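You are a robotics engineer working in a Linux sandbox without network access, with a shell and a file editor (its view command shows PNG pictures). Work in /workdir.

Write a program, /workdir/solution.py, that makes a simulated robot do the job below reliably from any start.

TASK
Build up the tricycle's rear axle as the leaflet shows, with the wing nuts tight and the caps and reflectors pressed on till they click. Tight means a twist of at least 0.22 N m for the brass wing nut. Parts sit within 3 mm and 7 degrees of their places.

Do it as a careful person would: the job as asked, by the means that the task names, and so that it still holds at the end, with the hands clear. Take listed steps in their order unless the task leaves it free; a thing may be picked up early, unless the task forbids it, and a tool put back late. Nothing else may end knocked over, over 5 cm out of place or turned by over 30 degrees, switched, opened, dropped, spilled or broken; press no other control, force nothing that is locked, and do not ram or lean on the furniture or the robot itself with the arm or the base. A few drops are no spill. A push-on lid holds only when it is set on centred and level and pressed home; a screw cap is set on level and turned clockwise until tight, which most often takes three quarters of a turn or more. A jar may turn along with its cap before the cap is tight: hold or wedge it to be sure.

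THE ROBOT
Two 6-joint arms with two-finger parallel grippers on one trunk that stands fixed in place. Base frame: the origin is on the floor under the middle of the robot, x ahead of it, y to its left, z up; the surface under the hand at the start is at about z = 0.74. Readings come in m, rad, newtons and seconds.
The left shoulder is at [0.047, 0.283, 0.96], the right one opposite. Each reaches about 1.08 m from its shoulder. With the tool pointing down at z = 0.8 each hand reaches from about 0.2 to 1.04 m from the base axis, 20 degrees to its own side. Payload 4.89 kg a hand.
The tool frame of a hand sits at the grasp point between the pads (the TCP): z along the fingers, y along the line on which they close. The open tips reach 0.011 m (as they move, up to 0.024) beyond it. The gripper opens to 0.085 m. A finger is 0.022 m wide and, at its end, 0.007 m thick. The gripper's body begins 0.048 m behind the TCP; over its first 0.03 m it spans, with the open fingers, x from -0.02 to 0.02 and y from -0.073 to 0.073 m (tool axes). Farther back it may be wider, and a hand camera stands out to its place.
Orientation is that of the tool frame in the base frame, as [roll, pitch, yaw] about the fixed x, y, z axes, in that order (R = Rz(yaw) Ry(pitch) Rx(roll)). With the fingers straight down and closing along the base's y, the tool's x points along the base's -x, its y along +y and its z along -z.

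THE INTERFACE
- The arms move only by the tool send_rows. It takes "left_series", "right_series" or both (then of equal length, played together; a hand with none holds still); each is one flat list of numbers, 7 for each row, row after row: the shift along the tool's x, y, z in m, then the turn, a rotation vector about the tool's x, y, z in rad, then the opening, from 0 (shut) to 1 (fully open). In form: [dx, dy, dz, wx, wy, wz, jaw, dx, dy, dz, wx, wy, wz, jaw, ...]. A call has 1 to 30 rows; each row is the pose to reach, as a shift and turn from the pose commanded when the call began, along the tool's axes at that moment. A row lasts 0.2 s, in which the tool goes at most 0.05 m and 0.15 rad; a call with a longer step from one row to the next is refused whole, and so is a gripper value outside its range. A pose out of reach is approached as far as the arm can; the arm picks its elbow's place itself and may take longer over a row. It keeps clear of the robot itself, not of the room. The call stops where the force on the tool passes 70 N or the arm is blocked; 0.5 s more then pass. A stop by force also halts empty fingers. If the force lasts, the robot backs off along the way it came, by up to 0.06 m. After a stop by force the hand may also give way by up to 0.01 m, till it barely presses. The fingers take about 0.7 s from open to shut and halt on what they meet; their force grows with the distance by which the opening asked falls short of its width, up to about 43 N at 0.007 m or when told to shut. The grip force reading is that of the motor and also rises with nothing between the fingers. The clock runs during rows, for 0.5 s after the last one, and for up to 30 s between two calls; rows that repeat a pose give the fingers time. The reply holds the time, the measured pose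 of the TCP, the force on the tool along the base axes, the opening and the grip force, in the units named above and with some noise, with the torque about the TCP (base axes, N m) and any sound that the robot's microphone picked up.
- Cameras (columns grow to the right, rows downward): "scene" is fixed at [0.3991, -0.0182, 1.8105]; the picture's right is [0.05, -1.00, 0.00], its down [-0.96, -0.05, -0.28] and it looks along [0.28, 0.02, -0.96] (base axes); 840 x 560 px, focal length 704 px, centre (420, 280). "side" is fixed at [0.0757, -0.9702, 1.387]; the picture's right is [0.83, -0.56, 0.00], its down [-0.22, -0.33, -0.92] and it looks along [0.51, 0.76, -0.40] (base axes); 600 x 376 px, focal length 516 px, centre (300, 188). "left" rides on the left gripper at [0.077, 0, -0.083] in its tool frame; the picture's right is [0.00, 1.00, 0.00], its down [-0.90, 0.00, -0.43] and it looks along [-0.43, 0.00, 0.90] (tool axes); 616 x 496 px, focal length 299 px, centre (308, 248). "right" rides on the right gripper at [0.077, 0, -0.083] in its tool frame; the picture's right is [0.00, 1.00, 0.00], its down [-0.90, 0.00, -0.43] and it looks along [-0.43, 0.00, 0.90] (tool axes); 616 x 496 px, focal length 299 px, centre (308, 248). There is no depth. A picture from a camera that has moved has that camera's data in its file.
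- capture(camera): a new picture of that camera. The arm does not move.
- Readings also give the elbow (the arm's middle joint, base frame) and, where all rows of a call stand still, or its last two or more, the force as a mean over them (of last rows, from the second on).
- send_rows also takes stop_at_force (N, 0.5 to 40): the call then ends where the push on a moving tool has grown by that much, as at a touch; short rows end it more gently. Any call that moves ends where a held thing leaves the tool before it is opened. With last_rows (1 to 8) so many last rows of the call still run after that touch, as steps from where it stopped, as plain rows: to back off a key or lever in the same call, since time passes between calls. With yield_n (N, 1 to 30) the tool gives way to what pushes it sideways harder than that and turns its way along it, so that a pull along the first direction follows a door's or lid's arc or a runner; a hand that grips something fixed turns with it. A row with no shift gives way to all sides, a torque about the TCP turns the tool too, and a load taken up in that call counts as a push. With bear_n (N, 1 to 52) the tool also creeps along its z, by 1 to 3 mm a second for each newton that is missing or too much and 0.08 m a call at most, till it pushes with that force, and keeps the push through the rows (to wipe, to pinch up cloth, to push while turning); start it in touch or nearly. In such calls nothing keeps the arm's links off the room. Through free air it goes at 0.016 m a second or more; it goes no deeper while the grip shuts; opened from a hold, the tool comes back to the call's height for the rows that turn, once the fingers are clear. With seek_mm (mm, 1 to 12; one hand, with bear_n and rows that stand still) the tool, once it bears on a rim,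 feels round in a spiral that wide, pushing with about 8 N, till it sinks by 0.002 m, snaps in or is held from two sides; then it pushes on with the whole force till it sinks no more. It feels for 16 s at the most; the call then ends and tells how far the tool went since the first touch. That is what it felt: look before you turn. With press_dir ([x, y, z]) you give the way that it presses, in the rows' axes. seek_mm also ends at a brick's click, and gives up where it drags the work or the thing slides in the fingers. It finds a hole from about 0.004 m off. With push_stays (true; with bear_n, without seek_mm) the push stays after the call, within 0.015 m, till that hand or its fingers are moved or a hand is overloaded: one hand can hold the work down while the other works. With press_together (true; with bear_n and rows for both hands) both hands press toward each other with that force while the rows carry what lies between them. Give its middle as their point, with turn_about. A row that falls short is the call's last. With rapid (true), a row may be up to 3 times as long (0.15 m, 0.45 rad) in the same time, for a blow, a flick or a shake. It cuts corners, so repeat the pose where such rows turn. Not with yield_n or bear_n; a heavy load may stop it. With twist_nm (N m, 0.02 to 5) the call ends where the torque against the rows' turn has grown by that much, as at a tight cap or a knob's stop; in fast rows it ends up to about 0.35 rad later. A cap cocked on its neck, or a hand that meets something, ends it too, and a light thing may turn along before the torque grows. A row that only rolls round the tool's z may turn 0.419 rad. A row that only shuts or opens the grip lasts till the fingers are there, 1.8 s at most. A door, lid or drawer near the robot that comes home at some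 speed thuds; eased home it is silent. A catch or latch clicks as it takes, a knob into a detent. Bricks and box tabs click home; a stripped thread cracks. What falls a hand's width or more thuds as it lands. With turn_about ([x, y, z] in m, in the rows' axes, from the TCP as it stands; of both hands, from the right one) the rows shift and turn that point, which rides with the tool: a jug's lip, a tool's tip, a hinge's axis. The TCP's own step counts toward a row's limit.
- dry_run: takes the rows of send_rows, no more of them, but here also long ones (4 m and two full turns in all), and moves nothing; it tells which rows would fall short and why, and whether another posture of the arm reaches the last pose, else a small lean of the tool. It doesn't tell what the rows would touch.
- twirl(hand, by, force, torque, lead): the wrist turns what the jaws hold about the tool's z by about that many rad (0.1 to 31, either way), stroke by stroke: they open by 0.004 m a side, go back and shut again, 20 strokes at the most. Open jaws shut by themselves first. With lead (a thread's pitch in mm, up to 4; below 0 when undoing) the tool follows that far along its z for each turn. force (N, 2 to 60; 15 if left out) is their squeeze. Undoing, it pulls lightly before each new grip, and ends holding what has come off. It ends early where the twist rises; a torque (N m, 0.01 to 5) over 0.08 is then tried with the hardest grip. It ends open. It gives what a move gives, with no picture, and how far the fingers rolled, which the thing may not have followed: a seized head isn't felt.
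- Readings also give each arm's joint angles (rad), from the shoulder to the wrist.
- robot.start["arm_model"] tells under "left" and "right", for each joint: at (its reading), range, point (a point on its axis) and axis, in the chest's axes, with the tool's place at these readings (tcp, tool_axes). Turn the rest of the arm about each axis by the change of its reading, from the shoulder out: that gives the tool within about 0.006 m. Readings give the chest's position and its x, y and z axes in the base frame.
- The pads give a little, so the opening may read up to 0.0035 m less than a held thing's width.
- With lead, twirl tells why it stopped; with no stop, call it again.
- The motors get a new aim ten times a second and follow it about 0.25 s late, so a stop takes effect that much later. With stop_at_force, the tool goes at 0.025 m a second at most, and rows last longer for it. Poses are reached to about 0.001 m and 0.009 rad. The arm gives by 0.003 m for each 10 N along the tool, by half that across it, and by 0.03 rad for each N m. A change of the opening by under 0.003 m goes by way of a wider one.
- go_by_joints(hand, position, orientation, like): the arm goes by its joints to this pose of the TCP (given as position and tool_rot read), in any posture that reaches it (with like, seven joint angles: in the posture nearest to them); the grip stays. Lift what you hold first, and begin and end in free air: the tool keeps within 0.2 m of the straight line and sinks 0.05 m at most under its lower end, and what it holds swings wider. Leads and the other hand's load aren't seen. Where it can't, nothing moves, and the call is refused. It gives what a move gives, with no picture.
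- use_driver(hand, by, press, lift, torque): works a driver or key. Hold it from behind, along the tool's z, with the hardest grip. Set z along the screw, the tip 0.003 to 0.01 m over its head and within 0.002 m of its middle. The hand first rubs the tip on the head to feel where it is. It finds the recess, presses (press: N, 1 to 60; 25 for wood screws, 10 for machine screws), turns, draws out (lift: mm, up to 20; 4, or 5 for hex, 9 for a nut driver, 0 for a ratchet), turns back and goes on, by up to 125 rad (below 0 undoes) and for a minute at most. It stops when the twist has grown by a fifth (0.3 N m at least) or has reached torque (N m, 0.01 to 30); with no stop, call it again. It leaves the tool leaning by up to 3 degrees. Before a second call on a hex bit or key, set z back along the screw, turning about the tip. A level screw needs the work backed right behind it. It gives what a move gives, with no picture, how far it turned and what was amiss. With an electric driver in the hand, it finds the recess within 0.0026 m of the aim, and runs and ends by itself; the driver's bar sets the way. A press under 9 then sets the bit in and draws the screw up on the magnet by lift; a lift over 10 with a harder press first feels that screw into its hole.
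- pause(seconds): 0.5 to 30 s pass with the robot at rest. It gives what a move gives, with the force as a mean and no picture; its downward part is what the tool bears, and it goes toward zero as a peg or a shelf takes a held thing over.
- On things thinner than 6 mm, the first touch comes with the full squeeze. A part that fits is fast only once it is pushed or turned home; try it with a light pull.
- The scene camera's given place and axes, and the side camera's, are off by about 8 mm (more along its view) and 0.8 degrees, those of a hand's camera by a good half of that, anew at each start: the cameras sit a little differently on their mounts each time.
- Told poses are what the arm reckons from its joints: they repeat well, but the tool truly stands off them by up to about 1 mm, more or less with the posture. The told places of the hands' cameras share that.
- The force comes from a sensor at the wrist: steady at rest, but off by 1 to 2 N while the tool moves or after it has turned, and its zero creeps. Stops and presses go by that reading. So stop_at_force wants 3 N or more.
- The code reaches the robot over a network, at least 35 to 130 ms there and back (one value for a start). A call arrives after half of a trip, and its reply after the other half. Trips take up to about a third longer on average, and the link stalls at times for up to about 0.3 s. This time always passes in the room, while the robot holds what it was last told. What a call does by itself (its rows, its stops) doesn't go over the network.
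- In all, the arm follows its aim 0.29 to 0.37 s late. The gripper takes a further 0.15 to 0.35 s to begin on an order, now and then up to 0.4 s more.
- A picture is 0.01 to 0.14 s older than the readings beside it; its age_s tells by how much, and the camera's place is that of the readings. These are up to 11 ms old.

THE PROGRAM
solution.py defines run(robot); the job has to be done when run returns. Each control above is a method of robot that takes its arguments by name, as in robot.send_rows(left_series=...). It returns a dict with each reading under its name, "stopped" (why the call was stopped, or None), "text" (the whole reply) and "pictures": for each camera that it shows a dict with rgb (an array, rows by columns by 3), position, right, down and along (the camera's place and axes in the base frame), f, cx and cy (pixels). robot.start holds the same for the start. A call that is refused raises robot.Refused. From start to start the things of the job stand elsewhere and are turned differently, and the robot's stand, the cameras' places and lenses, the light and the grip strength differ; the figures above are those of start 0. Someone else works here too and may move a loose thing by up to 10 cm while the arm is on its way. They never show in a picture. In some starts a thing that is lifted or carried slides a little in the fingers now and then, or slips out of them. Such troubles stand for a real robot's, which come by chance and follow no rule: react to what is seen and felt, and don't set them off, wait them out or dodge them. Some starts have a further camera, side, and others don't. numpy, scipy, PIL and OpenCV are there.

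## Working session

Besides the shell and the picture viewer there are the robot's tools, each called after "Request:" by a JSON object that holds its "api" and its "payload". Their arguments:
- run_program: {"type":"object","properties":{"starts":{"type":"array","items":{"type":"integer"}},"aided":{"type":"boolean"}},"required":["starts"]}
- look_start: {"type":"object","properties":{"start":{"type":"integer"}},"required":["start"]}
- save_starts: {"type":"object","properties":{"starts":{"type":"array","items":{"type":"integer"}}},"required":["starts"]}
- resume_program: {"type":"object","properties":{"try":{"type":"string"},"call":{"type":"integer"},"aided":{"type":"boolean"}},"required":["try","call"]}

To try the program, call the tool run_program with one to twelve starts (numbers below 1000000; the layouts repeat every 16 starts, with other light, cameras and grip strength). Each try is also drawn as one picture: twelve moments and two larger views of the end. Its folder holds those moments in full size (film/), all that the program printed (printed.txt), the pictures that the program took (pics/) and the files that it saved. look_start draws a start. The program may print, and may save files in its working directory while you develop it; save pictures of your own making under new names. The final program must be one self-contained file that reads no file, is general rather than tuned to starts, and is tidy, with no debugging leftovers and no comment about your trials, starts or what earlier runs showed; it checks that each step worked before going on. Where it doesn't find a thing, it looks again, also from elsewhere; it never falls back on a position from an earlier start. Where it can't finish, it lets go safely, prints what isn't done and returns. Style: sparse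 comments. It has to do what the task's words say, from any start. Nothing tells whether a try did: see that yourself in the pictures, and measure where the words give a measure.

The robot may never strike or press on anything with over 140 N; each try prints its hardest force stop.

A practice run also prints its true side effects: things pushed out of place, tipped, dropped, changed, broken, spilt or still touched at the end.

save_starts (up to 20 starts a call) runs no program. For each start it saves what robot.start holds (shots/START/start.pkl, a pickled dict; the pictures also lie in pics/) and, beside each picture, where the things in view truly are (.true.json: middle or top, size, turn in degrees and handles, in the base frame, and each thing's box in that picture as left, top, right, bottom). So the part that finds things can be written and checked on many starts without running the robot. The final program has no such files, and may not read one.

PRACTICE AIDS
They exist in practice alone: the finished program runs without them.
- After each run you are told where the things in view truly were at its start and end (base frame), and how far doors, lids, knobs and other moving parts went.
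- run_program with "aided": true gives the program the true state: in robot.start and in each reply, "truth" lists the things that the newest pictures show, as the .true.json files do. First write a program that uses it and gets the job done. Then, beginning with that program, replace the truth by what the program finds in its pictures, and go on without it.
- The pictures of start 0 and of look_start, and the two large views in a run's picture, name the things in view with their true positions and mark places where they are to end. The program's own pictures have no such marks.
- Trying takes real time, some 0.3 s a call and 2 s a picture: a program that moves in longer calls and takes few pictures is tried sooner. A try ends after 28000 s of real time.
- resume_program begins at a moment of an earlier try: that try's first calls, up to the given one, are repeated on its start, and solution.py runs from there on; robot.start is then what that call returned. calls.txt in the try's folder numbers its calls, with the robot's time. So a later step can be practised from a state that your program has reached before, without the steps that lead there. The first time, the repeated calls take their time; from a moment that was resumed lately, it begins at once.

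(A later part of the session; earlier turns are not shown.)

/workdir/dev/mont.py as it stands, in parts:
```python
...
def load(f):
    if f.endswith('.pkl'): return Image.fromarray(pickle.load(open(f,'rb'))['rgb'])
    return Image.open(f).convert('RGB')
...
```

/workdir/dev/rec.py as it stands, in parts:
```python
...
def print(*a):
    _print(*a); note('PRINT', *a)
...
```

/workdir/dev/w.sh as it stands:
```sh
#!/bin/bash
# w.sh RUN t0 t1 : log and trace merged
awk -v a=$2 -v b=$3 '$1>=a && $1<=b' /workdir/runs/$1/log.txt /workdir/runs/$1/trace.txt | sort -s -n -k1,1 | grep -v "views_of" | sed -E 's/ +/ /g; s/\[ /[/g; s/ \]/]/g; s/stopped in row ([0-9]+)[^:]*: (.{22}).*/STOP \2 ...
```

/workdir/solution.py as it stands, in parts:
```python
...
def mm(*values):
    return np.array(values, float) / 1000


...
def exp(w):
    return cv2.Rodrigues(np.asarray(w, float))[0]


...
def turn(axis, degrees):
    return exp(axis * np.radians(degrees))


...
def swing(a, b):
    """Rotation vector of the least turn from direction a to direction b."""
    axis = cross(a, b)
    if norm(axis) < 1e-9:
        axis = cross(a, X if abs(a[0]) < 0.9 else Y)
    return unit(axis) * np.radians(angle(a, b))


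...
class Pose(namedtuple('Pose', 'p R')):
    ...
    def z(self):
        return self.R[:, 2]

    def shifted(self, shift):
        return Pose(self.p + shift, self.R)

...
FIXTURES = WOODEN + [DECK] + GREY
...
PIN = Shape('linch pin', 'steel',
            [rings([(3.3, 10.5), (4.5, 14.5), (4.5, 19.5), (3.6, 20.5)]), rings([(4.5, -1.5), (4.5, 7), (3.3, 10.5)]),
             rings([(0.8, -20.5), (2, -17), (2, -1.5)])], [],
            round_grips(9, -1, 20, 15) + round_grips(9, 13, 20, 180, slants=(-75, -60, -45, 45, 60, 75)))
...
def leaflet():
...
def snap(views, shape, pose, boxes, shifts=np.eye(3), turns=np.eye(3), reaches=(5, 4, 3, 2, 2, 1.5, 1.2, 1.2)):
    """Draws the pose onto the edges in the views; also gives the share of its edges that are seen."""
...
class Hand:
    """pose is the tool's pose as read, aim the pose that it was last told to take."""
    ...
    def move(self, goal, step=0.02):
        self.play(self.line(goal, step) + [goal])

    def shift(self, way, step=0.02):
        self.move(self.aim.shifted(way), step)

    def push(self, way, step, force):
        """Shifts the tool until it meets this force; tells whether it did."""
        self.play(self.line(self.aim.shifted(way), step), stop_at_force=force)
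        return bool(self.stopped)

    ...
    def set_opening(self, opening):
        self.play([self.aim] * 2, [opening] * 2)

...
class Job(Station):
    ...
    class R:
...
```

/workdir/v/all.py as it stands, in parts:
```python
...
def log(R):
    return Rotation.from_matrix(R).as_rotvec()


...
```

Request:
{"api": "run_program", "payload": {"starts": [239,179,117,119,123,241], "aided": true}}

```text
start 239: the program ran to its end; ended at 1070 s after 567 calls; force stops 0; side effects: none; picture: runs/043_start239/film.png
truly, at the start (base frame, m): axle spacer middle [0.643, 0.08, 0.757], turned 0.0 degrees; axle washer middle [0.643, 0.13, 0.763], turned 0.0 degrees; axle washer middle [0.643, 0.17, 0.763], turned 0.0 degrees; repainted wheel middle [0.85, 0.39, 0.82], turned 0.0 degrees; linch pin middle [0.7, -0.235, 0.772], turned -90.0 degrees; axle spacer middle [0.643, 0.0, 0.757], turned 0.0 degrees; axle washer middle [0.643, -0.05, 0.763], turned 0.0 degrees; axle washer middle [0.643, -0.09, 0.763], turned 0.0 degrees; repainted wheel middle [0.85, -0.31, 0.82], turned 0.0 degrees; linch pin middle [0.7, -0.335, 0.772], turned -90.0 degrees; rubber tread middle [0.66, 0.365, 0.764], turned -90.0 degrees; axle cap middle [0.643, 0.22, 0.762], turned 0.0 degrees; tail reflector middle [0.642, -0.23, 0.761], turned -90.0 degrees; brass wing nut middle [0.657, -0.286, 0.76], turned 85.0 degrees; axle cap middle [0.643, -0.14, 0.762], turned 0.0 degrees; tail reflector middle [0.642, -0.34, 0.761], turned -90.0 degrees
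truly, at the end (base frame, m): axle spacer middle [0.797, 0.137, 0.84], turned 0.0 degrees; axle washer middle [0.797, 0.15, 0.84], turned 0.0 degrees; axle washer middle [0.797, 0.191, 0.84], turned 0.0 degrees; repainted wheel middle [0.797, 0.171, 0.839], turned 0.0 degrees; linch pin middle [0.797, 0.197, 0.847], turned -90.0 degrees; axle spacer middle [0.797, -0.057, 0.84], turned 0.0 degrees; axle washer middle [0.797, -0.07, 0.84], turned 0.0 degrees; axle washer middle [0.797, -0.111, 0.84], turned 0.0 degrees; repainted wheel middle [0.797, -0.09, 0.84], turned 0.0 degrees; linch pin middle [0.798, -0.117, 0.846], turned -93.0 degrees; rubber tread middle [0.797, 0.041, 0.861], turned -90.0 degrees; axle cap middle [0.797, 0.213, 0.84], turned 0.0 degrees; tail reflector middle [0.735, 0.088, 0.842], turned -90.0 degrees; brass wing nut middle [0.797, -0.018, 0.875], turned -151.0 degrees; axle cap middle [0.797, -0.133, 0.84], turned 0.0 degrees; tail reflector middle [0.735, -0.008, 0.842], turned -90.0 degrees
The right linch pin may lean too far.
The rear axle is built up.

start 179: the program ran to its end; ended at 1049 s after 468 calls; force stops 0; side effects: none; picture: runs/043_start179/film.png
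truly, at the start (base frame, m): axle spacer middle [0.743, 0.18, 0.757], turned 0.0 degrees; axle washer middle [0.743, 0.23, 0.763], turned 0.0 degrees; axle washer middle [0.743, 0.27, 0.763], turned 0.0 degrees; repainted wheel middle [0.95, 0.49, 0.82], turned 0.0 degrees; linch pin middle [0.8, -0.135, 0.772], turned -90.0 degrees; axle spacer middle [0.743, 0.1, 0.757], turned 0.0 degrees; axle washer middle [0.743, 0.05, 0.763], turned 0.0 degrees; axle washer middle [0.743, 0.01, 0.763], turned 0.0 degrees; repainted wheel middle [0.95, -0.21, 0.82], turned 0.0 degrees; linch pin middle [0.8, -0.235, 0.772], turned -90.0 degrees; rubber tread middle [0.76, 0.465, 0.764], turned -90.0 degrees; axle cap middle [0.743, 0.32, 0.762], turned 0.0 degrees; tail reflector middle [0.742, -0.13, 0.761], turned -90.0 degrees; brass wing nut middle [0.819, -0.004, 0.751], turned -106.0 degrees; axle cap middle [0.743, -0.04, 0.762], turned 0.0 degrees; tail reflector middle [0.742, -0.24, 0.761], turned -90.0 degrees
truly, at the end (base frame, m): axle spacer middle [0.897, 0.237, 0.84], turned 0.0 degrees; axle washer middle [0.897, 0.25, 0.84], turned 0.0 degrees; axle washer middle [0.897, 0.292, 0.84], turned 0.0 degrees; repainted wheel middle [0.897, 0.27, 0.84], turned 0.0 degrees; linch pin middle [0.897, 0.297, 0.846], turned -90.0 degrees; axle spacer middle [0.897, 0.043, 0.84], turned 0.0 degrees; axle washer middle [0.897, 0.03, 0.84], turned 0.0 degrees; axle washer middle [0.897, -0.011, 0.84], turned 0.0 degrees; repainted wheel middle [0.897, 0.01, 0.84], turned 0.0 degrees; linch pin middle [0.897, -0.018, 0.847], turned -90.0 degrees; rubber tread middle [0.896, 0.139, 0.861], turned -90.0 degrees; axle cap middle [0.897, 0.313, 0.84], turned 0.0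 degrees; tail reflector middle [0.835, 0.188, 0.842], turned -90.0 degrees; brass wing nut middle [0.897, 0.198, 0.875], turned 100.0 degrees; axle cap middle [0.897, -0.033, 0.84], turned 0.0 degrees; tail reflector middle [0.835, 0.092, 0.842], turned -90.0 degrees
right spacer: the part has slipped in the right hand
right spacer: the part has slipped in the right hand
The rear axle is built up.

start 117: the program ran to its end; ended at 1246 s after 622 calls; force stops 0; side effects: none; picture: runs/043_start117/film.png
truly, at the start (base frame, m): axle spacer middle [0.643, 0.13, 0.757], turned 0.0 degrees; axle washer middle [0.643, 0.18, 0.763], turned 0.0 degrees; axle washer middle [0.643, 0.22, 0.763], turned 0.0 degrees; repainted wheel middle [0.85, 0.44, 0.82], turned 0.0 degrees; linch pin middle [0.7, -0.185, 0.772], turned -90.0 degrees; axle spacer middle [0.643, 0.05, 0.757], turned 0.0 degrees; axle washer middle [0.643, 0.0, 0.763], turned 0.0 degrees; axle washer middle [0.643, -0.04, 0.763], turned 0.0 degrees; repainted wheel middle [0.85, -0.26, 0.82], turned 0.0 degrees; linch pin middle [0.7, -0.285, 0.772], turned -90.0 degrees; rubber tread middle [0.66, 0.415, 0.764], turned -90.0 degrees; axle cap middle [0.643, 0.269, 0.762], turned 0.0 degrees; tail reflector middle [0.642, -0.18, 0.761], turned -90.0 degrees; brass wing nut middle [0.854, -0.119, 0.751], turned -112.0 degrees; axle cap middle [0.643, -0.09, 0.762], turned 0.0 degrees; tail reflector middle [0.642, -0.29, 0.761], turned -90.0 degrees
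truly, at the end (base frame, m): axle spacer middle [0.797, 0.187, 0.84], turned 0.0 degrees; axle washer middle [0.797, 0.2, 0.84], turned 0.0 degrees; axle washer middle [0.797, 0.24, 0.84], turned 0.0 degrees; repainted wheel middle [0.797, 0.22, 0.84], turned 0.0 degrees; linch pin middle [0.798, 0.247, 0.846], turned -89.0 degrees; axle spacer middle [0.797, -0.007, 0.84], turned 0.0 degrees; axle washer middle [0.797, -0.021, 0.84], turned 0.0 degrees; axle washer middle [0.797, -0.061, 0.84], turned 0.0 degrees; repainted wheel middle [0.797, -0.041, 0.84], turned 0.0 degrees; linch pin middle [0.797, -0.067, 0.846], turned -114.0 degrees; rubber tread middle [0.797, 0.089, 0.861], turned -90.0 degrees; axle cap middle [0.797, 0.263, 0.84], turned 0.0 degrees; tail reflector middle [0.735, 0.138, 0.842], turned -90.0 degrees; brass wing nut middle [0.797, 0.148, 0.875], turned 15.0 degrees; axle cap middle [0.797, -0.083, 0.84], turned 0.0 degrees; tail reflector middle [0.735, 0.042, 0.842], turned -90.0 degrees
left wing nut: it is not where it was
The left linch pin may lean too far.
The rear axle is built up.

start 119: the program ran to its end; ended at 991 s after 451 calls; force stops 0; side effects: none; picture: runs/043_start119/film.png
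truly, at the start (base frame, m): axle spacer middle [0.643, 0.08, 0.757], turned 0.0 degrees; axle washer middle [0.643, 0.13, 0.763], turned 0.0 degrees; axle washer middle [0.643, 0.17, 0.763], turned 0.0 degrees; repainted wheel middle [0.85, 0.39, 0.82], turned 0.0 degrees; linch pin middle [0.7, -0.235, 0.772], turned -90.0 degrees; axle spacer middle [0.643, 0.0, 0.757], turned 0.0 degrees; axle washer middle [0.643, -0.05, 0.763], turned 0.0 degrees; axle washer middle [0.643, -0.09, 0.763], turned 0.0 degrees; repainted wheel middle [0.85, -0.31, 0.82], turned 0.0 degrees; linch pin middle [0.7, -0.335, 0.772], turned -90.0 degrees; rubber tread middle [0.66, 0.365, 0.764], turned -90.0 degrees; axle cap middle [0.643, 0.219, 0.762], turned 0.0 degrees; tail reflector middle [0.642, -0.23, 0.761], turned -90.0 degrees; brass wing nut middle [0.622, -0.394, 0.751], turned 46.0 degrees; axle cap middle [0.643, -0.14, 0.762], turned 0.0 degrees; tail reflector middle [0.642, -0.34, 0.761], turned -90.0 degrees
truly, at the end (base frame, m): axle spacer middle [0.797, 0.137, 0.84], turned 0.0 degrees; axle washer middle [0.797, 0.15, 0.84], turned 0.0 degrees; axle washer middle [0.797, 0.19, 0.84], turned 0.0 degrees; repainted wheel middle [0.797, 0.17, 0.839], turned 0.0 degrees; linch pin middle [0.797, 0.198, 0.847], turned -89.0 degrees; axle spacer middle [0.797, -0.057, 0.84], turned 0.0 degrees; axle washer middle [0.797, -0.071, 0.84], turned 0.0 degrees; axle washer middle [0.797, -0.111, 0.84], turned 0.0 degrees; repainted wheel middle [0.797, -0.091, 0.839], turned 0.0 degrees; linch pin middle [0.797, -0.118, 0.846], turned -90.0 degrees; rubber tread middle [0.797, 0.04, 0.861], turned -90.0 degrees; axle cap middle [0.797, 0.213, 0.84], turned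 0.0 degrees; tail reflector middle [0.735, 0.088, 0.842], turned -90.0 degrees; brass wing nut middle [0.797, -0.018, 0.875], turned 155.0 degrees; axle cap middle [0.797, -0.133, 0.84], turned 0.0 degrees; tail reflector middle [0.735, -0.008, 0.842], turned -90.0 degrees
The rear axle is built up.

start 123: the program ran to its end; ended at 974 s after 443 calls; force stops 0; side effects: none; picture: runs/043_start123/film.png
truly, at the start (base frame, m): axle spacer middle [0.643, 0.13, 0.757], turned 0.0 degrees; axle washer middle [0.643, 0.18, 0.763], turned 0.0 degrees; axle washer middle [0.643, 0.22, 0.763], turned 0.0 degrees; repainted wheel middle [0.85, 0.44, 0.82], turned 0.0 degrees; linch pin middle [0.7, -0.185, 0.772], turned -90.0 degrees; axle spacer middle [0.643, 0.05, 0.757], turned 0.0 degrees; axle washer middle [0.643, 0.0, 0.763], turned 0.0 degrees; axle washer middle [0.643, -0.04, 0.763], turned 0.0 degrees; repainted wheel middle [0.85, -0.26, 0.82], turned 0.0 degrees; linch pin middle [0.7, -0.285, 0.772], turned -90.0 degrees; rubber tread middle [0.66, 0.415, 0.764], turned -90.0 degrees; axle cap middle [0.643, 0.269, 0.762], turned 0.0 degrees; tail reflector middle [0.642, -0.18, 0.761], turned -90.0 degrees; brass wing nut middle [0.818, -0.335, 0.751], turned -60.0 degrees; axle cap middle [0.643, -0.09, 0.762], turned 0.0 degrees; tail reflector middle [0.642, -0.29, 0.761], turned -90.0 degrees
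truly, at the end (base frame, m): axle spacer middle [0.797, 0.187, 0.84], turned 0.0 degrees; axle washer middle [0.797, 0.2, 0.84], turned 0.0 degrees; axle washer middle [0.797, 0.24, 0.84], turned 0.0 degrees; repainted wheel middle [0.797, 0.22, 0.84], turned 0.0 degrees; linch pin middle [0.797, 0.248, 0.846], turned -91.0 degrees; axle spacer middle [0.797, -0.007, 0.84], turned 0.0 degrees; axle washer middle [0.797, -0.021, 0.84], turned 0.0 degrees; axle washer middle [0.797, -0.061, 0.84], turned 0.0 degrees; repainted wheel middle [0.797, -0.041, 0.839], turned 0.0 degrees; linch pin middle [0.797, -0.068, 0.847], turned -90.0 degrees; rubber tread middle [0.797, 0.089, 0.861], turned -90.0 degrees; axle cap middle [0.797, 0.263, 0.84], turned 0.0 degrees; tail reflector middle [0.735, 0.138, 0.842], turned -90.0 degrees; brass wing nut middle [0.797, 0.032, 0.875], turned 58.0 degrees; axle cap middle [0.797, -0.083, 0.84], turned 0.0 degrees; tail reflector middle [0.735, 0.042, 0.842], turned -90.0 degrees
The rear axle is built up.

start 241: the program ran to its end; ended at 1164 s after 525 calls; force stops 0; side effects: none; picture: runs/043_start241/film.png
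truly, at the start (base frame, m): axle spacer middle [0.643, 0.03, 0.757], turned 0.0 degrees; axle washer middle [0.643, 0.08, 0.763], turned 0.0 degrees; axle washer middle [0.643, 0.12, 0.763], turned 0.0 degrees; repainted wheel middle [0.85, 0.34, 0.82], turned 0.0 degrees; linch pin middle [0.7, -0.285, 0.772], turned -90.0 degrees; axle spacer middle [0.643, -0.05, 0.757], turned 0.0 degrees; axle washer middle [0.643, -0.1, 0.763], turned 0.0 degrees; axle washer middle [0.643, -0.14, 0.763], turned 0.0 degrees; repainted wheel middle [0.85, -0.36, 0.82], turned 0.0 degrees; linch pin middle [0.7, -0.385, 0.772], turned -90.0 degrees; rubber tread middle [0.66, 0.315, 0.764], turned -90.0 degrees; axle cap middle [0.643, 0.17, 0.762], turned 0.0 degrees; tail reflector middle [0.642, -0.28, 0.761], turned -90.0 degrees; brass wing nut middle [0.819, -0.165, 0.751], turned -175.0 degrees; axle cap middle [0.643, -0.19, 0.762], turned 0.0 degrees; tail reflector middle [0.642, -0.39, 0.761], turned -90.0 degrees
truly, at the end (base frame, m): axle spacer middle [0.797, 0.087, 0.84], turned 0.0 degrees; axle washer middle [0.797, 0.1, 0.84], turned 0.0 degrees; axle washer middle [0.797, 0.141, 0.84], turned 0.0 degrees; repainted wheel middle [0.797, 0.12, 0.84], turned 0.0 degrees; linch pin middle [0.797, 0.148, 0.847], turned -89.0 degrees; axle spacer middle [0.797, -0.107, 0.84], turned 0.0 degrees; axle washer middle [0.797, -0.12, 0.84], turned 0.0 degrees; axle washer middle [0.797, -0.161, 0.84], turned 0.0 degrees; repainted wheel middle [0.797, -0.14, 0.839], turned 0.0 degrees; linch pin middle [0.797, -0.168, 0.847], turned -90.0 degrees; rubber tread middle [0.796, -0.01, 0.861], turned -90.0 degrees; axle cap middle [0.797, 0.163, 0.84], turned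 0.0 degrees; tail reflector middle [0.735, 0.038, 0.842], turned -90.0 degrees; brass wing nut middle [0.797, -0.068, 0.875], turned -105.0 degrees; axle cap middle [0.797, -0.183, 0.84], turned 0.0 degrees; tail reflector middle [0.735, -0.058, 0.842], turned -90.0 degrees
left wing nut: the part has slipped in the right hand
left wing nut: the part has slipped in the left hand
left wing nut: the part has slipped in the left hand
The rear axle is built up.
```

```bash
cd /workdir && cat > dev/pl.py <<'EOF'
import glob,pickle,re,sys,itertools
import numpy as np
# pl.py RUN : each propping of a pin: x, Fx, Fz > seen lean / true tilt
for d in sorted(glob.glob(f'/workdir/runs/{sys.argv[1]}*')):
    S=pickle.load(open(d+'/shots.pkl','rb')); out={'right':[],'left':[]}
    def true(s,k): return [t['tilt'] for t in s.get('truth') or [] if 'pin' in t['name'] and t['centre'][2]>.84 and (t['centre'][1]>s['frame'][1])==(k=='left')]
    for l in open(d+'/log.txt'):
        if m:=re.search(r'plan (\w+) linch',l): k=m[1]
        v=[float(x) for x in re.findall(r'-?[\d.]+',l)] if 'propped' in l or ' lean ' in l and 'PRINT' not in l else 0
        if 'propped' in l: p=v
        elif v:
            s=min(S,key=lambda s:abs(s['t']-v[0])); out[k].append((v[0],f"{p[1]:.1f},{p[4]:.0f},{p[6]:.0f}>{v[1]:.0f}/{''.join(map(str,true(s,k)))}"))
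    for k,o in out.items():
        if o: print(d[-3:],k[0],' '.join(x for _,x in o),'later',[g for g,_ in itertools.groupby(t for s in S if s['t']>o[-1][0] for t in true(s,k))])
EOF
python dev/pl.py 043; dev/w.sh 043_start117 0 2000 | grep -A32 "plan left linch" | sed -n 45,75p
```

```text
117 r -0.1,-0,4>-7/6 -0.1,-1,4>7/6 0.2,-1,4>-7/6 0.1,-0,4>8/6 -0.1,0,4>-9/7 0.6,-1,4>9/7 -0.1,-0,5>-9/8 0.2,-1,4>9/8 -0.0,-3,4>-4/4 later [4]
117 l 0.5,-2,3>7/6 0.7,0,4>6/5 -0.2,-1,5>-7/6 0.1,-1,4>8/6 0.0,-0,4>-7/6 0.1,0,3>8/6 0.1,-2,5>8/6 0.4,-0,3>6/5 0.1,-0,4>-7/6 0.0,-1,5>8/6 -0.1,-1,5>-7/6 0.1,-1,4>7/6 later [6]
119 r -0.2,-0,4>-3/4 later [4]
119 l -0.3,-1,4>-6/6 0.4,-0,3>8/6 0.2,-0,4>-7/6 0.6,-0,4>8/6 0.1,-1,4>-6/6 0.2,-1,4>2/2 later [2]
123 r -0.5,-0,4>-0/2 later [2]
123 l -0.2,-0,3>-7/6 0.3,2,4>7/6 -0.1,-1,5>-7/6 0.5,1,5>8/6 0.1,-0,3>-6/6 -0.0,0,3>3/2 later [2]
179 r -0.1,-2,4>-2/2 later [2]
179 l 0.3,-0,4>-3/3 later [3]
239 r -0.4,-1,3>-7/6 0.3,-1,4>8/6 -0.2,-1,4>-7/6 0.4,-1,4>8/6 -0.1,-1,3>-7/6 0.2,-0,4>7/6 -0.2,-0,4>-8/6 0.3,-0,4>8/6 0.0,-0,4>-7/6 0.5,-1,4>7/6 -0.2,-0,4>-7/6 0.2,-0,4>8/6 later [6]
239 l -0.6,-0,3>-7/6 0.0,-0,3>8/6 -0.3,-1,4>-7/6 0.0,1,4>7/6 0.6,-1,5>-1/2 later [2]
241 r 0.3,-2,6>-7/6 0.4,-0,5>2/2 later [2]
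241 l -0.4,-1,4>-7/6 -0.1,-0,5>2/2 later [2]
 628.0 left set_opening<pick [-1.8 167.5 138.] F[-2.3 -0.3 0.7] gap 8.7 
 629.2 left move<prop [-4.4 167.4 140.9] F[0.6 0.1 -0.4] gap 8.7 
 631.3 left push<prop [-4.5 167.6 137.9] F[0.2 0.1 1.5] gap 8.4 STOP F 
 632.5 propped [-0.2 -0.4 -0.1] [-0.6 -0.2 4.6]
 632.5 left move<shift [-4.6 167.7 137.9] F[-0.6 -0.2 4.6] gap 8.4 
 634.5 left set_opening<let_go [-4.6 167.7 137.9] F[-0.1 0.2 0.5] gap 18.4 
 636.3 sight left linch pin [-1.4 -0.2 0.] 0.59
 636.3 lean -7.139 0.7817 [-0. 0.7 0.7]
 636.3 plan left linch pin 3.8 left w9 off [-1.5 0. 33.2] tilt 15>15 turn 0 to [-3. 158. 106.5]
 636.3 left move<let_go [-5.4 176.8 170.3] F[-0. -0.3 -0.2] gap 18.4 
 638.4 sight left linch pin [-1.5 -0.3 0.] 0.57
 638.4 left travel<pick [-3.6 176.9 172.] F[-0.4 -0.4 -0.2] gap 18.4 
 639.7 left move<pick [-4.2 175. 165.4] F[-0.1 0. -0.2] gap 18.4 
 642.5 left push<pick [-4.3 168.1 137.9] F[-0.2 0.2 0.5] gap 18.4 
 644.3 gripped [0.3 0.3 -0.3] 0.0087 [0.8 0.3 0.2]
 644.3 left set_opening<pick [-4.1 168.1 137.9] F[0.8 0.3 0.2] gap 8.7 
 645.5 left move<prop [-1.7 168.2 140.9] F[-0.4 -0.1 0.] gap 8.7 
 647.7 left push<prop [-1.4 168.1 138.1] F[0.5 -0. 0.6] gap 8.4 STOP F 
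 648.9 propped [0.1 -0.5 0.2] [-0.6 0.3 4.]
 648.9 left move<shift [-1.4 168.1 138.] F[-0.6 0.3 4.] gap 8.4 
 650.9 left set_opening<let_go [-1.4 168.1 138.1] F[-0.1 0.5 -0.1] gap 18.1 
 652.6 sight left linch pin [1.4 0.3 0.] 0.57
 652.6 lean 7.614 0.8115 [0. 0.7 0.7]
 652.6 plan left linch pin 3.8 left w9 off [-1.5 0. 33.2] tilt 15>15 turn 0 to [-3. 158. 106.5]
 652.6 left move<let_go [-0.4 177.4 170.2] F[0.3 -0.4 -0.5] gap 18.4 
 654.9 sight left linch pin [1.5 -0.2 0.] 0.59
 654.9 left travel<pick [-2.7 177.2 172.] F[0.2 0.2 -0.3] gap 18.4 
 656.2 left move<pick [-1.7 175.2 164.6] F[0.2 0.1 0.2] gap 18.1 
 659.0 left push<pick [-1.2 167.8 138.2] F[0.2 -0.1 0.1] gap 18.1 
 660.6 gripped [-0.1 -0. -0.] 0.0087 [-2.6 -0.1 0.1]
 660.6 left set_opening<pick [-1.6 167.9 138.2] F[-2.6 -0.1 0.1] gap 8.7 
```

```bash
cd /workdir && grep frame runs/043_start117/log.txt; awk '$2>643.5 && $2<645' runs/043_start117/calls.txt; cat > dev/x3.py <<'EOF'
def note(*a): pass
np.set_printoptions(precision=1, suppress=True)
def run(robot):
    h = Hand(robot, robot.start, 'left', 1, FRAME, lambda: FIXTURES)
    h.seat = SEAT; h.opening = 0
    home = leaflet()[9].home
    base = Pose(mm(-3, 167.6, 138.2), exp(swing(h.pose.R[:, 1], X)) @ h.pose.R)
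    grip = ~home @ base
    def look():
        v = h.look()
        fits = [snap([v], PIN, Pose(home.p + mm(0.11 * a, 0, 0), turn(Y, a) @ home.R), FIXTURES, X, Y) for a in (-5, 0, 5)]
        return np.degrees(max(fits, key=lambda f: f[1])[0].z[0])
    for lean, down in ((4, 1.5), (-4, 1.5), (5, 1.5), (-5, 1.5), (4, 0.3), (-4, 0.3), (3, 1.5), (-3, 1.5)):
        out = []
        for x in (0, 0.3, 0.6, 0.9, 1.2, 1.5, 1.8):
            pose = Pose(home.p - mm(np.sign(lean) * x, 0, 0), turn(Y, lean) @ home.R) @ grip
            h.move(pose.shifted(0.003 * Z))
            h.push(-0.006 * Z, 0.001, 4); h.shift(mm(0, 0, -down)); f = h.force
            h.set_opening(0.018); h.shift(-0.03 * h.aim.z, 0.01)
            out.append(f'{x}:F{f[0] * np.sign(lean):.0f}>{look() * np.sign(lean):.0f}')
            h.move(base, 0.01); h.set_opening(0)
        print(lean, down, *out)
EOF
python - <<'EOF'
import re
l=[l for l in open('runs/043_start117/log.txt') if 'frame left' in l][0]
a,b=[', '.join(x.split()) for x in re.findall(r'\[(.*?)\]',l)]
open('dev/x3.py','a').write(f'FRAME, SEAT = mm({a}), mm({b})\n')
EOF
cat src/[1-5]*.py dev/x3.py > solution.py
```

```text
  19.3 frame left [800.1  89.8 739.5   0.7] [ 1.6 -1.7 -1.7  3.  -2.5 -5.4]
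  37.9 frame right [800.   89.1 740.5   0.4] [-1.8  3.7 -2.2 -7.   4.1 -4.3]
325 644.3 s send_rows
```

Request:
{"api": "resume_program", "payload": {"try": "043_start117", "call": 325, "aided": true}}

```text
start 117: the program ran to its end; ended at 1268 s after 448 calls; force stops 0; side effects: linch pin is still touched; picture: runs/044_start117/film.png
truly, at the start (base frame, m): axle spacer middle [0.643, 0.13, 0.757], turned 0.0 degrees; axle washer middle [0.643, 0.18, 0.763], turned 0.0 degrees; axle washer middle [0.643, 0.22, 0.763], turned 0.0 degrees; repainted wheel middle [0.85, 0.44, 0.82], turned 0.0 degrees; linch pin middle [0.7, -0.185, 0.772], turned -90.0 degrees; axle spacer middle [0.643, 0.05, 0.757], turned 0.0 degrees; axle washer middle [0.643, 0.0, 0.763], turned 0.0 degrees; axle washer middle [0.643, -0.04, 0.763], turned 0.0 degrees; repainted wheel middle [0.85, -0.26, 0.82], turned 0.0 degrees; linch pin middle [0.7, -0.285, 0.772], turned -90.0 degrees; rubber tread middle [0.66, 0.415, 0.764], turned -90.0 degrees; axle cap middle [0.643, 0.269, 0.762], turned 0.0 degrees; tail reflector middle [0.642, -0.18, 0.761], turned -90.0 degrees; brass wing nut middle [0.854, -0.119, 0.751], turned -112.0 degrees; axle cap middle [0.643, -0.09, 0.762], turned 0.0 degrees; tail reflector middle [0.642, -0.29, 0.761], turned -90.0 degrees
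truly, at the end (base frame, m): axle spacer middle [0.797, 0.187, 0.84], turned 0.0 degrees; axle washer middle [0.797, 0.2, 0.84], turned 0.0 degrees; axle washer middle [0.797, 0.24, 0.84], turned 0.0 degrees; repainted wheel middle [0.797, 0.22, 0.84], turned 0.0 degrees; linch pin middle [0.797, 0.247, 0.846], turned -105.0 degrees; axle spacer middle [0.797, -0.007, 0.84], turned 0.0 degrees; axle washer middle [0.797, -0.021, 0.84], turned 0.0 degrees; axle washer middle [0.797, -0.061, 0.84], turned 0.0 degrees; repainted wheel middle [0.797, -0.041, 0.84], turned 0.0 degrees; linch pin middle [0.797, -0.067, 0.846], turned -114.0 degrees; rubber tread middle [0.66, 0.415, 0.764], turned -90.0 degrees; axle cap middle [0.643, 0.269, 0.762], turned 0.0 degrees; tail reflector middle [0.642, -0.18, 0.761], turned -90.0 degrees; brass wing nut middle [0.791, -0.153, 0.751], turned -110.0 degrees; axle cap middle [0.643, -0.09, 0.762], turned 0.0 degrees; tail reflector middle [0.642, -0.29, 0.761], turned -90.0 degrees
4 1.5 0:F0>3 0.3:F-0>3 0.6:F-0>4 0.9:F-0>3 1.2:F3>2 1.5:F3>-6 1.8:F3>-6
-4 1.5 0:F-0>2 0.3:F-0>3 0.6:F0>3 0.9:F3>2 1.2:F5>2 1.5:F4>1 1.8:F4>1
5 1.5 0:F0>7 0.3:F-0>6 0.6:F3>3 0.9:F3>3 1.2:F3>3 1.5:F3>-4 1.8:F3>-6
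-5 1.5 0:F-0>4 0.3:F3>2 0.6:F5>4 0.9:F5>3 1.2:F6>7 1.5:F6>5 1.8:F6>2
4 0.3 0:F1>7 0.3:F0>4 0.6:F1>4 0.9:F1>4 1.2:F1>2 1.5:F3>-8 1.8:F3>-8
-4 0.3 0:F0>7 0.3:F-0>3 0.6:F1>2 0.9:F3>2 1.2:F3>2 1.5:F4>1 1.8:F3>-9
3 1.5 0:F-0>8 0.3:F-0>8 0.6:F-0>2 0.9:F0>1 1.2:F1>-7 1.5:F3>-8 1.8:F3>-7
-3 1.5 0:F0>2 0.3:F1>3 0.6:F1>1 0.9:F0>1 1.2:F4>1 1.5:F5>-8 1.8:F4>-9
```

```bash
cd /workdir && ls && wc -l src/*.py && cat dev/build.sh && cat src/80_job.py
```

```text
dev
pics
runs
shots
solution.py
src
src_v1
src_v2
start0
v
  216 src/10_model.py
  127 src/20_parts.py
  158 src/30_vision.py
  102 src/40_fit.py
   57 src/42_edges.py
   81 src/44_find.py
  280 src/50_hand.py
  223 src/60_plan.py
  122 src/70_search.py
  350 src/80_job.py
 1716 total
#!/bin/bash
# build.sh dev|fault|final
cd /workdir; cat src/*.py > v/all.py; python dev/undef.py v/all.py | grep -v "undefined note"
case $1 in
dev) cat src/*.py dev/rec.py > solution.py;;
fault) cat src/*.py dev/rec.py dev/fault.py dev/cfg.py > solution.py;;
final) grep -v '^ *note(' v/all.py > solution.py; python dev/undef.py solution.py;;
esac
python -c "import ast;ast.parse(open('solution.py').read())"; wc -l solution.py


# ---------------------------------------------------------------- the job

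ATTEMPTS = 18
PROPS = 12
TIGHT = 0.35


class Job(Station):
    def run(self):
        views = self.get_bearings()
        nuts = [part for part in self.parts if part.shape is NUT]
        for nut in nuts:
            self.find(nut, views=views)
        nuts[0].pose, nuts[1].pose = sorted((nut.pose for nut in nuts), key=lambda pose: -pose.z[2])
        for nut in sorted(nuts, key=lambda nut: nut.pose.p[0]):
            self.persist(self.clear_away, nut)
        for part in self.parts:
            self.persist(self.mount, part)
            part.done = True

    def persist(self, step, part):
        """Repeats the step till it tells that it is done."""
        for _ in range(ATTEMPTS):
            start, self.plan = part.pose, None
            try:
                if step(part):
                    return
            except Retry as trouble:
                print(f'{part.name}: {trouble}')
                if self.plan and not isinstance(trouble, Moved):
                    part.failures.append(self.plan)
                self.put_back()
                self.find(part, part.pose if part.shape.rests(part.pose, self.obstacles(part)) else start)
        raise GiveUp(f'the {part.name} has not gone on in {ATTEMPTS} attempts')

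    def clear_away(self, nut):
        """Moves a wing nut that would be hard to get at once the wheels are on."""
        now = self.obstacles(nut)
        later = FIXTURES + [b + [[-0.008], [0.008]] if part.shape is WHEEL else b
                            for part in self.parts if part is not nut
                            for b in part.shape.boxes(part.pose if part.shape in (NUT, REFLECTOR) else part.home)]
        plan = plan_next(self.hands, nut, nut.pose, later)
        if plan and plan.cost < (4.5 if angle(nut.pose.z, Z) < 1 else 10):
            return True
        detour = plan_detour(self.hands, nut, nut.pose, now, BENCH_SPOTS, later)
        if detour and not (plan and plan.cost < plan_next(self.hands, nut, detour.end, later).cost + 1):
            self.pick(nut, detour)
            self.set_down(detour.end)
        return plan or detour or len(nut.pushes) > 3 or not self.drag_out(nut)

    def mount(self, part):
        boxes = self.obstacles(part)
        plan = plan_fit(self.hands, part, part.pose, boxes)
        regrip = (not plan or plan.cost > 8) and plan_regrip(self.hands, part, part.pose, boxes, plan)
        if plan and not regrip:
            self.pick(part, plan)
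            self.fit(part, plan.hand)
            if part.shape is NUT:
                self.tighten(part, plan.hand)
            return part.shape is not PIN or self.stands(part, plan.hand)
        plan = regrip or plan_detour(self.hands, part, part.pose, boxes, SPOTS, boxes)
        if plan:
            self.pick(part, plan)
            self.set_down(plan.end)
        elif not self.drag_out(part):
            raise GiveUp(f'the {part.name} lies where the fingers cannot get at it')

    def drag_out(self, part):
        """Draws the part toward the open bench; tells whether there was a way to."""
        nuts = [nut for nut in self.parts if nut.shape is NUT and not nut.done]
        stroke = (plan_stroke(self.hands, part, self.obstacles(part))
                  or plan_stroke(self.hands, part, self.obstacles(part, *nuts)))
        if not stroke:
            return False
        (hand, start, opening, way), before = stroke, part.pose
        note('push', part.name, hand.name, start.p * 1e3, angle(start.z, -Z), way * 1e3, opening)
        self.use(hand).travel(start.shifted(-STAND_OFF * start.z), opening)
        hand.set_opening(opening)
        met = hand.push(STAND_OFF * start.z, 0.002, 4)
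        if norm(hand.pose.p - start.p) < 0.004:
            if lies_thin(part) and not opening:
                hand.press(-Z, 4, [hand.aim.shifted(way * t ** 2) for t in np.linspace(0, 1, 30)])
            else:
                hand.shift(0.001 * met * Z)
                hand.set_opening(0)
                hand.push(way + 0.002 * (hand.gap > 0.001) * Z, 0.004, 5)
        guess = before.shifted((hand.pose.p - start.p) * [1, 1, 0])
        hand.set_opening(opening)
        hand.shift(-STAND_OFF * start.z, 0.01)
        self.find(part, guess)
        if (part.pose.p - before.p) @ way < 0.3 * way @ way:
            part.pushes.append(way)
        return True

    # -- taking up and putting down

    def pick(self, part, plan):
        note('plan', part.name, plan)
        self.plan, hand, start = plan, self.use(plan.hand), plan.start
        goal = start @ plan.grip
        hand.travel(goal.shifted(-STAND_OFF * goal.z), plan.width + SLACK)
        seen = self.sight(hand, part, start)
        part.doubted = not part.doubted and (not seen or norm(seen.p - start.p) > 0.004)
        if part.doubted:
            raise Moved('it is not where it was')
        if seen and (0.0015 if part.pose is part.store else 0) < norm(seen.p - start.p) < 0.004:
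            start, goal = seen, seen @ plan.grip
            hand.move(hand.within_reach(goal.shifted(-0.8 * STAND_OFF * goal.z)))
        if lies_thin(part) and start.p[2] < floor_under(start.p)[2] + 0.003:
            # only the lowest corner of a slanted pad gets down beside it
            goal = goal.shifted(-0.08 * (~goal)(start.p)[0] * goal.R[:, 0] * [1, 1, 0])
        if hand.push(goal.p - hand.aim.p, 0.003, 5) or lies_thin(part) and hand.push(-0.005 * Z, 0.0004, 4):
            hand.shift(-0.0008 * goal.z)
            if (goal.p - hand.aim.p) @ goal.z > 0.0035:
                hand.shift(-STAND_OFF * goal.z)
                raise Retry('a finger has met something')
        hand.set_opening(0)
        note('gripped', (hand.pose.p - goal.p) * 1e3, hand.gap, hand.force)
        if not max(0.0007, plan.width - 0.004) < hand.gap < plan.width + 0.002:
            self.let_go()
            raise Retry('the fingers have missed it')
        grip = ~Pose((~hand.pose)(start.p) - Y * (~hand.pose)(goal.p)[1], plan.grip.R.T)
        self.plan, self.held = plan._replace(grip=grip, start=start), part
        hand.load, hand.held_gap = (~grip)(part.shape.cloud), hand.gap
        lift = max(LIFT * Z, LIFT / 2 * Z, key=lambda up: min(0.003, distance(start(part.shape.cloud) + up, self.obstacles()).min()))
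        if not part.sits(start) and hand.push(hand.within_reach(hand.aim.shifted(lift)).p - hand.aim.p, 0.005, 15):
            raise Retry('it does not come up')

    def carried(self):
        return self.plan.hand.pose @ ~self.plan.grip

    def let_go(self):
        hand = self.plan.hand
        self.held = hand.load = None
        hand.set_opening(max(self.plan.width, hand.gap) + SLACK)
        hand.move(hand.within_reach(hand.aim.shifted(-STAND_OFF * hand.aim.z)), 0.01)

    def lower(self, pose):
        part, hand = self.held, self.plan.hand
        hand.travel((pose @ self.plan.grip).shifted(LIFT * Z))
        if not hand.push(-(LIFT - 0.006) * Z, 0.004, 6):
            hand.push(-0.009 * Z, 0.001, 4)
        note('lowered', (self.carried().p - pose.p) * 1e3, bool(hand.stopped))
        part.pose = pose.shifted((self.carried().p - pose.p) * [1, 1, 0])
        self.let_go()

    def set_down(self, pose):
        part, shape = self.held, self.held.shape
        self.lower(pose)
        part.stops.append(pose.p)
        if shape is NUT and angle(pose.z, Z) < 30:
            foot = min(NUT.points, key=lambda point: point @ pose.R[2])
            R = squared_up(NUT, pose, 30).R
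            part.pose = Pose(part.pose(foot) - R @ foot, R)
        seen = self.sight(self.plan.hand, part, part.pose)
        if not seen:
            raise Moved('it has not stayed as it was set down')
        part.pose = seen

    def put_back(self):
        """Empties the hand: a part that would fall goes back where it was taken from."""
        if self.held:
            part, hand = self.held, self.plan.hand
            hand.held_gap = 0
            try:
                hand.set_opening(0)
                if not part.sits(self.carried()) and norm(self.carried().p - self.plan.start.p) > 0.005:
                    if norm(self.carried().p - part.home.p) < part.run + 0.01:
                        hand.push(part.home.z * (part.run + 0.015 - self.short()), 0.004, 15)
                    if not hand.stopped:
                        self.lower(self.plan.start)
            except Retry:
                pass
        if self.held:
            self.held.pose = self.carried()
            self.let_go()

    # -- fitting

    def short(self):
        """How far the held part still has to go."""
        return (self.carried().p - self.held.home.p) @ self.held.home.z

    def fit(self, part, hand):
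        hand.heard = []
        if not part.sits(self.plan.start):
            self.offer(part, hand)
        if part.shape is NUT:
            self.start_thread(hand)
        elif part.shape in (CAP, REFLECTOR):
            self.click(part, hand)
        elif part.shape is PIN:
            self.prop(part, hand)
        else:
            self.slide(part, hand)
        part.pose = self.plan.end if part.shape is not NUT else Pose(part.home.p + self.short() * Z, self.carried().R)
        self.let_go()
        self.confirm(part, hand, part.run + 0.001 if part.shape is NUT else 0.0025)

    def confirm(self, part, hand, proud):
        """Looks whether the part has stayed in its place, standing out of it by no more than this."""
        def in_place(pose):
            return pose and part.sits(pose) and (~part.home)(pose.p)[2] < proud

        seen = self.sight(hand, part, part.pose)
        if not in_place(seen):
            self.find(part, part.pose)
        elif part.shape is NUT:
            part.pose = seen
        if not in_place(part.pose) or hand.heard[-1:] == ['pop']:
            raise Retry('it has not stayed in its place')

    def offer(self, part, hand):
        """Brings the part's hole onto the axle, stud or peg, or the pin's point into its hole."""
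        out = part.home.z
        hand.travel((self.plan.end @ self.plan.grip).shifted(out * (part.run + 0.014)))
        across = hand.pose.R.T[::2] if part.shape.radius > 0.05 else unit(cross(out, hand.pose.R[:, 1]))
        seen = self.sight(hand, part, self.carried(), across)
        if seen and norm(seen.p - self.carried().p) > 0.0025 and not part.failures:
            self.plan = self.plan._replace(grip=~Pose(seen.p, self.carried().R) @ hand.pose)
        hand.move((self.plan.end @ self.plan.grip).shifted(out * (part.run + 0.005)))
        met = hand.push(-out * (0.016 if part.run > 0.015 else 0.01), 0.001, 4)
        if met and part.shape is not NUT and self.short() > 0.0025:
            note('rim', (self.carried().p - part.home.p) * 1e3)
            hand.press(-out, 8, seek_mm=7 if part.failures else 4)
            note('sought', (self.carried().p - part.home.p) * 1e3)

    def slide(self, part, hand):
        """Pushes the part home; where it binds, the hand eases off and tries a little to one side."""
        out, aside = part.home.z, np.zeros(3)
        for force, x, y in ((5, 0, 0), (7, -0.7, 0), (7, 0, 0.7), (7, 0, -0.7), (9, 0.7, 0), (12, 0, 0)):
            if self.short() > 0.0025 and force > 5:
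                self.line_up(part, hand)
                eased = part.home.R @ mm(x, y, 0)
                hand.play([hand.aim.shifted(eased - aside + 0.0015 * out)], stop_at_force=10)
                aside = eased
            if self.short() > (0.0012 if x <= y == 0 else 0.0025):
                hand.push(-out * (self.short() + 0.003), 0.004, force)
                note('slid', (self.carried().p - part.home.p) * 1e3, hand.force, bool(hand.stopped))
        if self.short() > 0.0025:
            raise Retry('it does not slide home')

    def line_up(self, part, hand):
        """A part that has swivelled in the fingers and gone on askew swivels back as the hand goes to the axis."""
        before, astray = hand.aim, part.home.R @ ((~part.home)(self.carried().p) * [1, 1, 0])
        if norm(astray) > 0.0018 and self.short() < part.run - 0.005 and hand.push(-astray, 0.001, 5):
            hand.move(before)

    def prop(self, pin, hand):
        """The top-heavy pin topples as far as its hole lets it, unless it is left propped against the hole's side."""
        self.slide(pin, hand)
        pin.props += 1
        side = (-1) ** pin.props
        aslant = Pose(pin.home.p + mm(0.25 * side, 0, 3), turn(Y, 2.3 * side) @ self.plan.end.R)
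        hand.move(aslant @ self.plan.grip)
        hand.push(-0.006 * Z, 0.001, 4)
        hand.shift(mm(-0.5 * side, 0, -1.5))
        note('propped', (self.carried().p - pin.home.p) * 1e3, hand.force)

    def stands(self, pin, hand):
        """Whether a view along the axle shows the pin near upright, or it is no use to prop it again."""
        view, boxes = hand.look(), self.obstacles(pin)
        fits = [snap([view], PIN, Pose(pin.home.p + mm(a / 9, 0, 0), turn(Y, a)), boxes, X, Y) for a in (-6, -2, 2, 6)]
        seen, edges = max(fits, key=lambda fit: fit[1])
        note('lean', np.degrees(seen.z[0]), edges, unit(view.o - seen.p))
        if edges > 0.45 and angle(seen.z, Z) < 5.3 and abs(unit(view.o - seen.p)[0]) < 0.4:
            return True
        if pin.props >= PROPS:
            print(f'The {pin.name} may lean too far.')
        return pin.props >= PROPS

    def click(self, part, hand):
        out = part.home.z
        self.slide(part, hand)
        for force in (7, 11, 16, 22):
            if hand.heard[-1:] != ['snap']:
                hand.press(-out, force)
                note('pressed', force, self.short() * 1e3, hand.force, hand.heard)
        if hand.heard[-1:] != ['snap'] and not hand.push(out * 0.004, 0.0005, 3):
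            raise Retry('it does not click')

    def start_thread(self, hand):
        grip = self.plan.grip
        nut, turns = hand.aim @ ~grip, np.linspace(0, FIRST_TURN, 15)
        for force in (5, 7, 9):
            note('on stud', self.carried().p * 1e3)
            hand.press(-Z, force, [nut.spun(-a) @ grip for a in turns[1:]])
            caught = hand.push(0.004 * Z, 0.0005, 3)
            note('pull', caught, self.carried().p * 1e3)
            if caught:
                return
            nut = Pose(np.r_[nut.p[:2], self.carried().p[2]], nut.R)
            hand.play([nut.spun(-a) @ grip for a in turns[::-1]])
        raise Retry('it does not catch the thread')

    def tighten(self, nut, hand):
        """The half-open fingers drive the wings like a fork, half a turn at a stroke."""
        def sweep(start, end, step):
            return [level.spun(roll) for roll in np.linspace(start, end, int(abs(end - start) / step) + 2)]

        def roll_of(R):
            return np.degrees(hand.roll(Pose(level.p, R)))

        level, wide, fork, lag, end = fork_pose(hand, nut), 0.052, 0.021, 36, 110
        wings = roll_of(squared_up(NUT, nut.pose, 30).R @ DOWN)
        for stroke in range(24):
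            wings = (wings + 165) % 180 - 165
            if stroke:
                poses = sweep(roll_of(hand.aim.R), wings, 23)
                hand.play(poses, [wide] * len(poses))
            else:
                hand.travel(level.spun(wings).shifted(0.03 * Z), wide)
                hand.move(level.spun(wings), 0.01)
            hand.set_opening(fork)
            hand.play(sweep(wings, end, 20 if stroke < 8 else 8)[1:], twist_nm=0.3)
            twists = [hand.torque[2]] if hand.stopped else []
            while 0 < len(twists) < 9 and twists[-1] - twists[0] < TIGHT + 0.05:
                hand.play([hand.aim.spun(4)])
                twists.append(hand.torque[2])
            wings = max(wings, roll_of(hand.aim.R) - lag)
            if twists:
                # the sensor's zero wanders as the wrist turns, so the twist is read off its release
                hand.set_opening(wide)
                note('stroke', stroke, np.array(twists) * 100, hand.torque[2] * 100, hand.heard)
                if twists[-1] - hand.torque[2] > TIGHT:
                    break
        else:
            raise GiveUp(f'the {nut.name} does not get tight')
        nut.pose = Pose(nut.home.p, exp(swing(level.z, -Z)) @ level.spun(wings).R @ DOWN)
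        hand.move(hand.within_reach(hand.aim.shifted(STAND_OFF * Z)), 0.01)
        self.confirm(nut, hand, 0.003)


def attempt(step):
    try:
        step()
    except (GiveUp, Retry) as trouble:
        print(f'Stopped: {trouble}.')


def run(robot):
    job = Job(robot)
    attempt(job.run)
    attempt(job.put_back)
    for hand in job.hands:
        attempt(hand.park)
    undone = [part.name for part in job.parts if not part.done]
    print(f"Not done: {', '.join(undone)}." if undone else 'The rear axle is built up.')
```

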